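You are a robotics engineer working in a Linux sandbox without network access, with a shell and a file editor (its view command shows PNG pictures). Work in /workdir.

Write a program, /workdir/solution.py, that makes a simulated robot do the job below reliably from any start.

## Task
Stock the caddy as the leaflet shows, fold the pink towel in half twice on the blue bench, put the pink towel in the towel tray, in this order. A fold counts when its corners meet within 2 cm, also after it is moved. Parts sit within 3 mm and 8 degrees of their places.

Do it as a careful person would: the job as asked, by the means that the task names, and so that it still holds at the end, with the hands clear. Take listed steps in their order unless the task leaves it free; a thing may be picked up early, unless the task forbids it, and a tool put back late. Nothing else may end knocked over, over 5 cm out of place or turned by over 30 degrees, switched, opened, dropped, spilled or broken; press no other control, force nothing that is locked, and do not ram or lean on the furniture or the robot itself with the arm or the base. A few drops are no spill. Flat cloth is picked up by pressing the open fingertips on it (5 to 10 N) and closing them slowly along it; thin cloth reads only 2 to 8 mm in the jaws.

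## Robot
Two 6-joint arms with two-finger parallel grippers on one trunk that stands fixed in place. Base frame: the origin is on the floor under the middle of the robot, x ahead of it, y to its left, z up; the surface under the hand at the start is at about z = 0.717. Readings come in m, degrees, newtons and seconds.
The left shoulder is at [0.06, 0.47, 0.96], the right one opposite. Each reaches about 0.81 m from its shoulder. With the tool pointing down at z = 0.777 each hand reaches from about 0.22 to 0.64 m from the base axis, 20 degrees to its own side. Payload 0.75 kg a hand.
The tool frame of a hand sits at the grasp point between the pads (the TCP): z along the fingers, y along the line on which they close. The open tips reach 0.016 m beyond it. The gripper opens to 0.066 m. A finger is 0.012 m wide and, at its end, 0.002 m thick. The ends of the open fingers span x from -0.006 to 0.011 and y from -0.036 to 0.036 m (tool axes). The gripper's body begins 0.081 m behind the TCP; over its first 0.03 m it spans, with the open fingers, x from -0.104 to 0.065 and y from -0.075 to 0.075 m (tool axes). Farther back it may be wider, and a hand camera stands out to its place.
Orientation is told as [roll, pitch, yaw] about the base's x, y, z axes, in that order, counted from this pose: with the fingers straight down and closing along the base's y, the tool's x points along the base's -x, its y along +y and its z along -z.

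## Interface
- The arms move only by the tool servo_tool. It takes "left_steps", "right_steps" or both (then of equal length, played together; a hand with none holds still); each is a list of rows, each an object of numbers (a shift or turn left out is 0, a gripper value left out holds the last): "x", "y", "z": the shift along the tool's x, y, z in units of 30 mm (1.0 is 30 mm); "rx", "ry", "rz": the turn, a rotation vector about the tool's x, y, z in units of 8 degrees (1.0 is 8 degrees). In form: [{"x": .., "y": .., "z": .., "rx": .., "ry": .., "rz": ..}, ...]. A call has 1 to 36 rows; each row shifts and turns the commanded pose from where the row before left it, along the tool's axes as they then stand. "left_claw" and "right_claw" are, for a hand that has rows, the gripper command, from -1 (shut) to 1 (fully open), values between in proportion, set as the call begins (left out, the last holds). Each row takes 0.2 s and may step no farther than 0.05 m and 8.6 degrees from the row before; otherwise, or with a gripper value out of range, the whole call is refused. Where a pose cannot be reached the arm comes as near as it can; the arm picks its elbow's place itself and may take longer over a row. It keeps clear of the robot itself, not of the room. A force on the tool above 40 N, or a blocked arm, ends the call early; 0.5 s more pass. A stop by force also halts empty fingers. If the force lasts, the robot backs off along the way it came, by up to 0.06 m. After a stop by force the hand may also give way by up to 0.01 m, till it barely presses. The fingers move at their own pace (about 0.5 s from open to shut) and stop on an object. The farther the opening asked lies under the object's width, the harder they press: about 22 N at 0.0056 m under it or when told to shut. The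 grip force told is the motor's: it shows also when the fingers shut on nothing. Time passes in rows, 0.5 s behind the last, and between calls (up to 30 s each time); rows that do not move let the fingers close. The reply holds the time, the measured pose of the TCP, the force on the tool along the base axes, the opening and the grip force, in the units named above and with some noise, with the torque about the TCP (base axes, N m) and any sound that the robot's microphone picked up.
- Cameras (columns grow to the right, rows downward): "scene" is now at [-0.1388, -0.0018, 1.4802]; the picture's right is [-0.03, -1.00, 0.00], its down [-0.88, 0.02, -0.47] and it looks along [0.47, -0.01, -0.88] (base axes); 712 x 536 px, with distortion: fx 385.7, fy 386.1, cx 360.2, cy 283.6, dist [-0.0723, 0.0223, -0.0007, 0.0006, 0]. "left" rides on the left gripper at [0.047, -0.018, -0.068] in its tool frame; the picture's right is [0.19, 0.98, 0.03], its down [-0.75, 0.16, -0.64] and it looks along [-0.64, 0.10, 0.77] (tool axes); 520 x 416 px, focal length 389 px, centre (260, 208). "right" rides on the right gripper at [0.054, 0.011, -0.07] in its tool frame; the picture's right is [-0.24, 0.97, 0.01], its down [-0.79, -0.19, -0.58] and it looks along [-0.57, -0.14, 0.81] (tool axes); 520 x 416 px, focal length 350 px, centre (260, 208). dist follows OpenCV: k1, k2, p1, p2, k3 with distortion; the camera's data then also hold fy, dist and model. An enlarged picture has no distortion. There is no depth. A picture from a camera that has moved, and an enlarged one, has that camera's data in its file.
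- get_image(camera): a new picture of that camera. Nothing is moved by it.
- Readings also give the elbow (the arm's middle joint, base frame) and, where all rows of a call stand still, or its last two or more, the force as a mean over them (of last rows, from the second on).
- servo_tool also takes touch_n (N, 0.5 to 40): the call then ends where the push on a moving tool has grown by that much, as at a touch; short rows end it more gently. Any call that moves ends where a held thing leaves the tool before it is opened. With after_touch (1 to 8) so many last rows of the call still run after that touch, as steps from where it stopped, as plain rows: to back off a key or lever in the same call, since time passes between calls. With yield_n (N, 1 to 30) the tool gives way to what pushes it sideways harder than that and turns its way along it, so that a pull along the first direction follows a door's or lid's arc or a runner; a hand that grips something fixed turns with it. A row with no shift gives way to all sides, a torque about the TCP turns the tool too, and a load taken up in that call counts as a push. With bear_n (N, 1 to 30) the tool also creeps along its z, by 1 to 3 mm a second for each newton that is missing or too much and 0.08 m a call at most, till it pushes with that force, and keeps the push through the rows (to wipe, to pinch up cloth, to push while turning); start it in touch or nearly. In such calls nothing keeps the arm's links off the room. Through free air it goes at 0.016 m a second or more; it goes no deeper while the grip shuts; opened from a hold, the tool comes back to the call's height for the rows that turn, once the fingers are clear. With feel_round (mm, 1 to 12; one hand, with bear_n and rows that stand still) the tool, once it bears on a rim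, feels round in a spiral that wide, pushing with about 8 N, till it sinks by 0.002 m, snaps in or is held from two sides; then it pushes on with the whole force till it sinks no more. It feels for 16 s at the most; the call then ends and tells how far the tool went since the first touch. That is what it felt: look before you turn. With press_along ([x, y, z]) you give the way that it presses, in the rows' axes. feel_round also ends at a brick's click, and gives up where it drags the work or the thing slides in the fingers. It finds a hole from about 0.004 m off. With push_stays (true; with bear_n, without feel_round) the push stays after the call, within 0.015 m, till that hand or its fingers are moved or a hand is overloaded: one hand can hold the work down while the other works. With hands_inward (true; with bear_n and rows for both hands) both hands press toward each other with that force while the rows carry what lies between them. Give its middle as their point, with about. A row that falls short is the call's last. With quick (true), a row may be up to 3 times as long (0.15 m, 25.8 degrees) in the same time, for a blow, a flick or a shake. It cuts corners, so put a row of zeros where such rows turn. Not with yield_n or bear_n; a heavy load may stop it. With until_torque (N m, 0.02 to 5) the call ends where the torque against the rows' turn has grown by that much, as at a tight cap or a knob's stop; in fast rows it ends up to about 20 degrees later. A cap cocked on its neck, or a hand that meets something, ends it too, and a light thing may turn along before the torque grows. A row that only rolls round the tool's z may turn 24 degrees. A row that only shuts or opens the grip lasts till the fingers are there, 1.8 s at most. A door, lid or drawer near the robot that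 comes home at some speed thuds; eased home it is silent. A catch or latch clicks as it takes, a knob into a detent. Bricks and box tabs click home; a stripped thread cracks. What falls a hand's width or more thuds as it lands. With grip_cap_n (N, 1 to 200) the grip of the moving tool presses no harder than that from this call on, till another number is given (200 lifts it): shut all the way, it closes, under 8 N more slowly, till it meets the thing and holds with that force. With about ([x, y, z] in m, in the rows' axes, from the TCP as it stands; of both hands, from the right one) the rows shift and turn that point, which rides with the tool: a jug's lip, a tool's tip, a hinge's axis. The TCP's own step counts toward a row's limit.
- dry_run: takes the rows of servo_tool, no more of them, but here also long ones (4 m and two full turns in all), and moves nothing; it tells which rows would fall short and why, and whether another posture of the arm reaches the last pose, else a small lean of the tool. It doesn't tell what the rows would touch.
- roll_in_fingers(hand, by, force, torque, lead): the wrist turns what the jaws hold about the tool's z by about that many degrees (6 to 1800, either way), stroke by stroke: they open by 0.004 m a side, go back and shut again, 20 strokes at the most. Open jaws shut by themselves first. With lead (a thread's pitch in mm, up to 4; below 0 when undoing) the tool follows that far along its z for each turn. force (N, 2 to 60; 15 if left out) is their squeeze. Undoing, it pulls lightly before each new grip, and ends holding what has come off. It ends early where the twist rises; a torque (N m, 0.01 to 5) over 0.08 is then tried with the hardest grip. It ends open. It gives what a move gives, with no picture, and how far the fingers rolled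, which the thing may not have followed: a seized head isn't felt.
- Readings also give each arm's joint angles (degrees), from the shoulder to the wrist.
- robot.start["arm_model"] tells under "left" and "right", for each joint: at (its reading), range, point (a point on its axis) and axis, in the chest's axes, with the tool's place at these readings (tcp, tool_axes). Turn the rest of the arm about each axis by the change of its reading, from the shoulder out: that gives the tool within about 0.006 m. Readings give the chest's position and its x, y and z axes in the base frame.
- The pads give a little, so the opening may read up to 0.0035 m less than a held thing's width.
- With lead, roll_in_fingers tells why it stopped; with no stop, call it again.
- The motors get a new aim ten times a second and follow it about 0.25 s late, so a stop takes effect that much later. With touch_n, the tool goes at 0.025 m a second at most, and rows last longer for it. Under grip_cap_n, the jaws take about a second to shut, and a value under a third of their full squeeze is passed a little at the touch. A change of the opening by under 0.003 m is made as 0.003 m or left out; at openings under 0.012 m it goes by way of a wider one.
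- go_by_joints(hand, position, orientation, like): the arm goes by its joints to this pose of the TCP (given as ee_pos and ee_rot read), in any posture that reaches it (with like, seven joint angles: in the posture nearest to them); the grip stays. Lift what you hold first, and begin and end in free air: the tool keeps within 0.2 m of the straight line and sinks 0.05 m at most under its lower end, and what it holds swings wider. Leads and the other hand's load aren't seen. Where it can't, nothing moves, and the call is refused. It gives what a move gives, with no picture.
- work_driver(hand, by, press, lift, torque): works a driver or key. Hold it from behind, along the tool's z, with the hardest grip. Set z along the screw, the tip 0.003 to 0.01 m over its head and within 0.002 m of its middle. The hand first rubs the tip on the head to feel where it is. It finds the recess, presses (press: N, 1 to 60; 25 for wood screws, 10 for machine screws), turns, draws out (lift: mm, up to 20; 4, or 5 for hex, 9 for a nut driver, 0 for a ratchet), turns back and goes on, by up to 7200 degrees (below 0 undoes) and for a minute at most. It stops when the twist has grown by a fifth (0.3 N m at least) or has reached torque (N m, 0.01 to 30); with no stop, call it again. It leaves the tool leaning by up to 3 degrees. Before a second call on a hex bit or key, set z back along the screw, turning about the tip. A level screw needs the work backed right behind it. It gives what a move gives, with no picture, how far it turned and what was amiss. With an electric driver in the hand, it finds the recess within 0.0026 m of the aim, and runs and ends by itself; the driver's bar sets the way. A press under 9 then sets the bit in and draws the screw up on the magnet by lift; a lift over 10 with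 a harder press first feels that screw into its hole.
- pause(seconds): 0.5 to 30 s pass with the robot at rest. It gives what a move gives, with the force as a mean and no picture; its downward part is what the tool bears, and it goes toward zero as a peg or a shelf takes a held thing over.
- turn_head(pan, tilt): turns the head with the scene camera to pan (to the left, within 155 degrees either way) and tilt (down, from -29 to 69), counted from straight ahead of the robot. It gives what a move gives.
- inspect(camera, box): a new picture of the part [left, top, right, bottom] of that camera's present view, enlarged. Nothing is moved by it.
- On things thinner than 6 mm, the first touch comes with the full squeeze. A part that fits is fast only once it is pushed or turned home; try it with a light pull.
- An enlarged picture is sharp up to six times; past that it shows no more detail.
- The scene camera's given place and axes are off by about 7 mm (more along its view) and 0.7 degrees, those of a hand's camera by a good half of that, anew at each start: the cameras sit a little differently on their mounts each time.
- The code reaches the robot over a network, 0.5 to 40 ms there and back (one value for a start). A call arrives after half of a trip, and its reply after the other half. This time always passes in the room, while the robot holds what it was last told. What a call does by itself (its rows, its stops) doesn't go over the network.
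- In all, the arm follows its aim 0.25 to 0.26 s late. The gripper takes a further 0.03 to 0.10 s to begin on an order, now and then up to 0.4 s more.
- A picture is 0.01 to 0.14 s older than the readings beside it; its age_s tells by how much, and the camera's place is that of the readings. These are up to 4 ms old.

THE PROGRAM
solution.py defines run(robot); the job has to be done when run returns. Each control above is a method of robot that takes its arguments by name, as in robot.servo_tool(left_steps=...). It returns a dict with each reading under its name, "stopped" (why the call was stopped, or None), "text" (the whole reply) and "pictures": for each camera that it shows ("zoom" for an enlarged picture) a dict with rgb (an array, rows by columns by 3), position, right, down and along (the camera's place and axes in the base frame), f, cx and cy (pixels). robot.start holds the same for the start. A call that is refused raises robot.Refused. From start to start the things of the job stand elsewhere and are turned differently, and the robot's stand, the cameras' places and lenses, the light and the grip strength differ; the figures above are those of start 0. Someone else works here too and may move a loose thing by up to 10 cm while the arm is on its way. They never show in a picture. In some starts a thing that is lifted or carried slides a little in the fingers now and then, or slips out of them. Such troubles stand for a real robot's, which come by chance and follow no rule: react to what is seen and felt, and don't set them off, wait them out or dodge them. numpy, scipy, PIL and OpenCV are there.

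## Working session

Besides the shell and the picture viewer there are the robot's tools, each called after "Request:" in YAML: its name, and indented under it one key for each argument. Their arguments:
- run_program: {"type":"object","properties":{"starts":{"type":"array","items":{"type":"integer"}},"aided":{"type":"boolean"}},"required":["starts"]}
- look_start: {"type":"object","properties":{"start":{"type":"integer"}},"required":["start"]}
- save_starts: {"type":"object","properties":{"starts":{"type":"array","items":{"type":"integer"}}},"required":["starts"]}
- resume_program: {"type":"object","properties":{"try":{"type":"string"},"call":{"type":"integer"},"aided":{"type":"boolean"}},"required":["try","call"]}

Start 0 reads:
t: 0.0
left_ee_pos: [0.3377, 0.3385, 1.0276]
left_ee_rot: [0.5, 0.8, -0.2]
left_force: [0.0, -0.1, 0.4]
left_torque: [0.01, 0.0, -0.03]
left_finger_gap: 0.066
left_grip_force: 0.2
left_joint angles: [25.4, -8.8, 0.0, 106.2, -0.1, 83.6, 25.2]
left_elbow: [0.0721, 0.4639, 1.266]
right_ee_pos: [0.285, -0.0263, 0.9376]
right_ee_rot: [-1.2, 0.8, 0.4]
right_force: [-0.2, -0.2, 0.4]
right_torque: [0.03, 0.01, 0.0]
right_finger_gap: 0.066
right_grip_force: 0.1
right_joint angles: [63.1, 31.2, 0.0, 68.1, 0.2, 82.2, 62.6]
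right_elbow: [0.153, -0.286, 1.186]
chest position: [0.0001, 0.0001, 0.9601]
chest axes: [[1.0, -0.0001, 0.0], [0.0001, 1.0, 0.0], [0.0, 0.0, 1.0]]
head pan, tilt: [-1.5, 61.9]
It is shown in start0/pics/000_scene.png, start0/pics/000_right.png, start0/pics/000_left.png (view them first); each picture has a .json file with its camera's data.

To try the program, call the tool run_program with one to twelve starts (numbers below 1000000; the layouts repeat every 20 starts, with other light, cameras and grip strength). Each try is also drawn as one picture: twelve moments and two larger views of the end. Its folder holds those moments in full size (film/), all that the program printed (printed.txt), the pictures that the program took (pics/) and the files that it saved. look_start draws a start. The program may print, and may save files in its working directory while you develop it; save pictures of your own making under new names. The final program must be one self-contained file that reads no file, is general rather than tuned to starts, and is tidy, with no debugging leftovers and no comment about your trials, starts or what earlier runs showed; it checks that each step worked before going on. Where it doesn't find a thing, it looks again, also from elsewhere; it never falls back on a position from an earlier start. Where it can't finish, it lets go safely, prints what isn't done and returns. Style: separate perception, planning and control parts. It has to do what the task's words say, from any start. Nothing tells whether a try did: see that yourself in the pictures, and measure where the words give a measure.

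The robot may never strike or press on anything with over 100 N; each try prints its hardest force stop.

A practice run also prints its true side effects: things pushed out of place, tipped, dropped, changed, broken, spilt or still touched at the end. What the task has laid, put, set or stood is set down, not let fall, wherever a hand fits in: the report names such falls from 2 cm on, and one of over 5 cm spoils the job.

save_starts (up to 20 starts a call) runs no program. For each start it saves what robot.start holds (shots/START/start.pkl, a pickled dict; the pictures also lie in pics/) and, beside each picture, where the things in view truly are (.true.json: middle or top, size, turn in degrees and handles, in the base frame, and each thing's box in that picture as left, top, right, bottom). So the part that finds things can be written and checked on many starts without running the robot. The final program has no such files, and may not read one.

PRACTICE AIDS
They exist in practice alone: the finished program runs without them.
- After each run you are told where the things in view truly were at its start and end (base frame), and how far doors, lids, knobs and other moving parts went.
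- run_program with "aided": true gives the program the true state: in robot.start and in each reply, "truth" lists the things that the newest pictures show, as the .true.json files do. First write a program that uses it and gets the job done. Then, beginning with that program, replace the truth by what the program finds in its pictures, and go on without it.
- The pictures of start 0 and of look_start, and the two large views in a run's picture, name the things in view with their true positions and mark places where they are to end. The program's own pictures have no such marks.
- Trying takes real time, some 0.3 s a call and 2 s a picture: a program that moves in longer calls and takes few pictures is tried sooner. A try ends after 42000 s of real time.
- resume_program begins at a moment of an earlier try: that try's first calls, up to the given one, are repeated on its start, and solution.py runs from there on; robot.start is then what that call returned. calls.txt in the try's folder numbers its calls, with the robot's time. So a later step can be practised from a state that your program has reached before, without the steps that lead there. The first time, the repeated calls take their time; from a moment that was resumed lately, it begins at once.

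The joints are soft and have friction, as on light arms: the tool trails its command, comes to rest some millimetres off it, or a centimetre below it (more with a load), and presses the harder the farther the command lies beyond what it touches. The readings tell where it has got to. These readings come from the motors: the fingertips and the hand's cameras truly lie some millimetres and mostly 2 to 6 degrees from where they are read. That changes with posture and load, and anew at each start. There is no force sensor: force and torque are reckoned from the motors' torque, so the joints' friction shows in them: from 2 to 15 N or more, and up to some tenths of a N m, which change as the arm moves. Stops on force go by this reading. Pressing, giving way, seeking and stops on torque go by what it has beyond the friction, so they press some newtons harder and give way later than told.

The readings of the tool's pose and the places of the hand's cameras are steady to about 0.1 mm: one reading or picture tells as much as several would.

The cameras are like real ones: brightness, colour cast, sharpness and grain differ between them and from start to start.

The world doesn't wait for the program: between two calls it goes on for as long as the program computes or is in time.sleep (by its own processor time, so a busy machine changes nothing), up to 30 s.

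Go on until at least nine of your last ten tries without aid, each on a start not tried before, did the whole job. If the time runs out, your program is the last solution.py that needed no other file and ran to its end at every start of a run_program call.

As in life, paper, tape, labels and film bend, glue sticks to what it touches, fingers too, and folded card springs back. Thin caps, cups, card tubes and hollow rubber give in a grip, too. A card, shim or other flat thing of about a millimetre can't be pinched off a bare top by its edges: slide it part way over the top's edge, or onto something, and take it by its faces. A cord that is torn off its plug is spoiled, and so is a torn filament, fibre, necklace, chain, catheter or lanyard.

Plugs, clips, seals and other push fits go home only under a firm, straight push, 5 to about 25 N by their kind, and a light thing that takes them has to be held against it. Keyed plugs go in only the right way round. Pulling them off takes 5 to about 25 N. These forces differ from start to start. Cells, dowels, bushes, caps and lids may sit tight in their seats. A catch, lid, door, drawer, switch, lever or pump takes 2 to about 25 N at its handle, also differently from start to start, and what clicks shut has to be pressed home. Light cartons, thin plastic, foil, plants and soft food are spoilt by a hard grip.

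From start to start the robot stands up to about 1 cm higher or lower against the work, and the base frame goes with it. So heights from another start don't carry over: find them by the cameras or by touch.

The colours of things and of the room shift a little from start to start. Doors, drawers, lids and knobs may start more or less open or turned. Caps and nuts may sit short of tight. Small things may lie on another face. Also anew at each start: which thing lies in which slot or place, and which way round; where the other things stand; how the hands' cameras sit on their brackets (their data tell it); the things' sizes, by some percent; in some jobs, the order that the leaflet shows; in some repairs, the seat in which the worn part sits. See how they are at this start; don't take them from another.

```bash
cd /workdir; ls -laR . | head -50; for f in start0/pics/*.json; do echo $f; cat $f; echo; done; nproc; free -g; python3 -c "import cv2,scipy,numpy;print(cv2.__version__,scipy.__version__,numpy.__version__)"
```

```text
.:
total 16
drwxr-xr-x  4 agent agent 4096 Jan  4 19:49 .
drwxr-xr-x 22 root  root  4096 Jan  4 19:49 ..
drwxr-xr-x  2 agent agent 4096 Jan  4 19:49 pics
drwxr-xr-x  3 agent agent 4096 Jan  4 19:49 start0

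./pics:
total 8
drwxr-xr-x 2 agent agent 4096 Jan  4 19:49 .
drwxr-xr-x 4 agent agent 4096 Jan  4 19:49 ..

./start0:
total 12
drwxr-xr-x 3 agent agent 4096 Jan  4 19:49 .
drwxr-xr-x 4 agent agent 4096 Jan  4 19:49 ..
drwxr-xr-x 2 agent agent 4096 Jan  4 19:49 pics

./start0/pics:
total 976
drwxr-xr-x 2 agent agent   4096 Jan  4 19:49 .
drwxr-xr-x 3 agent agent   4096 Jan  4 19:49 ..
-rw-r--r-- 1 agent agent    198 Jan  1  1970 000_left.json
-rw-r--r-- 1 agent agent 268577 Jan  1  1970 000_left.png
-rw-r--r-- 1 agent agent    200 Jan  1  1970 000_right.json
-rw-r--r-- 1 agent agent 232938 Jan  1  1970 000_right.png
-rw-r--r-- 1 agent agent    278 Jan  1  1970 000_scene.json
-rw-r--r-- 1 agent agent 471669 Jan  1  1970 000_scene.png
start0/pics/000_left.json
{"position": [0.2918, 0.3199, 1.0973], "right": [-0.1831, 0.983, -0.0174], "down": [0.7593, 0.1526, 0.6327], "along": [0.6245, 0.1026, -0.7743], "f": 389.4, "cx": 260.0, "cy": 208.0, "age_s": 0.084}
start0/pics/000_right.json
{"position": [0.2312, -0.0143, 1.0081], "right": [0.2296, 0.9728, -0.0302], "down": [0.8002, -0.171, 0.5749], "along": [0.5541, -0.1561, -0.8178], "f": 349.9, "cx": 260.0, "cy": 208.0, "age_s": 0.086}
start0/pics/000_scene.json
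{"position": [-0.1388, -0.0018, 1.4802], "right": [-0.027, -0.9996, 0.0], "down": [-0.8818, 0.0239, -0.471], "along": [0.4708, -0.0127, -0.8821], "f": 385.7, "cx": 360.2, "cy": 283.6, "fy": 386.1, "dist": [-0.0723, 0.0223, -0.0007, 0.0006, 0], "model": "radial", "age_s": 0.092}
2
               total        used        free      shared  buff/cache   available
Mem:               3           0           3           0           0           3
Swap:              0           0           0
4.12.0 1.16.1 2.3.5
```

View /workdir/start0/pics/000_scene.png

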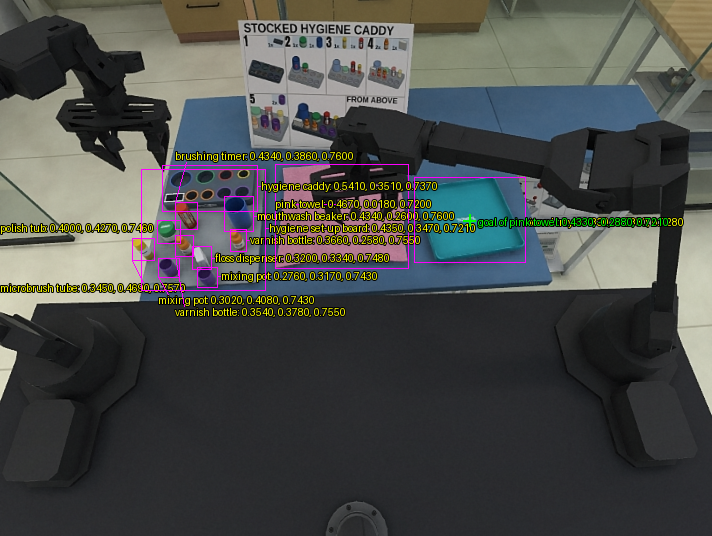

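View /workdir/start0/pics/000_right.png

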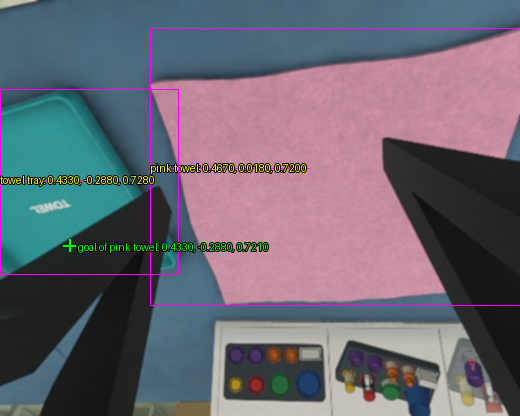

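View /workdir/start0/pics/000_left.png

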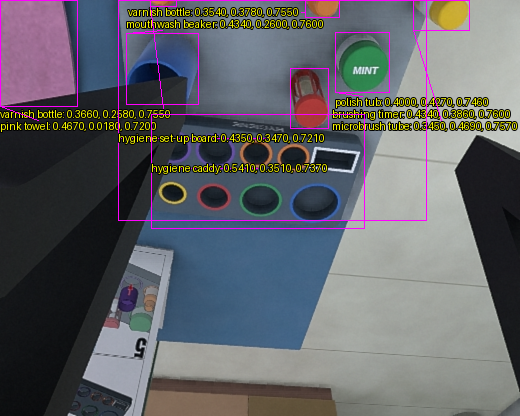

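Request:
save_starts:
  starts: [0,1,2,3,4,5,6,7,8,9,10,11,12,13,14,15,16,17,18,19]

```text
shots/0: start.pkl, pics/000_scene.true.json, pics/000_right.true.json, pics/000_left.true.json
shots/1: start.pkl, pics/000_scene.true.json, pics/000_right.true.json, pics/000_left.true.json
shots/2: start.pkl, pics/000_scene.true.json, pics/000_right.true.json, pics/000_left.true.json
shots/3: start.pkl, pics/000_scene.true.json, pics/000_right.true.json, pics/000_left.true.json
shots/4: start.pkl, pics/000_scene.true.json, pics/000_right.true.json, pics/000_left.true.json
shots/5: start.pkl, pics/000_scene.true.json, pics/000_right.true.json, pics/000_left.true.json
shots/6: start.pkl, pics/000_scene.true.json, pics/000_right.true.json, pics/000_left.true.json
shots/7: start.pkl, pics/000_scene.true.json, pics/000_right.true.json, pics/000_left.true.json
shots/8: start.pkl, pics/000_scene.true.json, pics/000_right.true.json, pics/000_left.true.json
shots/9: start.pkl, pics/000_scene.true.json, pics/000_right.true.json, pics/000_left.true.json
shots/10: start.pkl, pics/000_scene.true.json, pics/000_right.true.json, pics/000_left.true.json
shots/11: start.pkl, pics/000_scene.true.json, pics/000_right.true.json, pics/000_left.true.json
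shots/12: start.pkl, pics/000_scene.true.json, pics/000_right.true.json, pics/000_left.true.json
shots/13: start.pkl, pics/000_scene.true.json, pics/000_right.true.json, pics/000_left.true.json
shots/14: start.pkl, pics/000_scene.true.json, pics/000_right.true.json, pics/000_left.true.json
shots/15: start.pkl, pics/000_scene.true.json, pics/000_right.true.json, pics/000_left.true.json
shots/16: start.pkl, pics/000_scene.true.json, pics/000_right.true.json, pics/000_left.true.json
shots/17: start.pkl, pics/000_scene.true.json, pics/000_right.true.json, pics/000_left.true.json
shots/18: start.pkl, pics/000_scene.true.json, pics/000_right.true.json, pics/000_left.true.json
shots/19: start.pkl, pics/000_scene.true.json, pics/000_right.true.json, pics/000_left.true.json
```

Request:
look_start:
  start: 1

```text
t: 0.0
left_ee_pos: [0.4448, 0.3023, 0.9739]
left_ee_rot: [0.5, 1.2, -0.3]
left_force: [-0.5, -0.9, 0.1]
left_torque: [0.0, 0.0, 0.05]
left_finger_gap: 0.066
left_grip_force: 0.1
left_joint angles: [23.5, 14.1, 0.0, 87.9, 0.1, 79.3, 23.2]
left_elbow: [0.1801, 0.418, 1.2361]
right_ee_pos: [0.3477, -0.0484, 0.9585]
right_ee_rot: [-1.0, 0.8, 0.4]
right_force: [-0.3, 0.0, 0.1]
right_torque: [0.0, 0.01, 0.01]
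right_finger_gap: 0.066
right_grip_force: 0.1
right_joint angles: [55.7, 33.6, 0.0, 59.9, 0.1, 87.8, 55.2]
right_elbow: [0.182, -0.2921, 1.1769]
chest position: [-0.0002, -0.0002, 0.96]
chest axes: [[1.0, -0.0001, 0.0], [0.0001, 1.0, 0.0], [0.0, 0.0, 1.0]]
pictures: runs/002_start1/pics/000_scene.png, runs/002_start1/pics/000_right.png, runs/002_start1/pics/000_left.png
```

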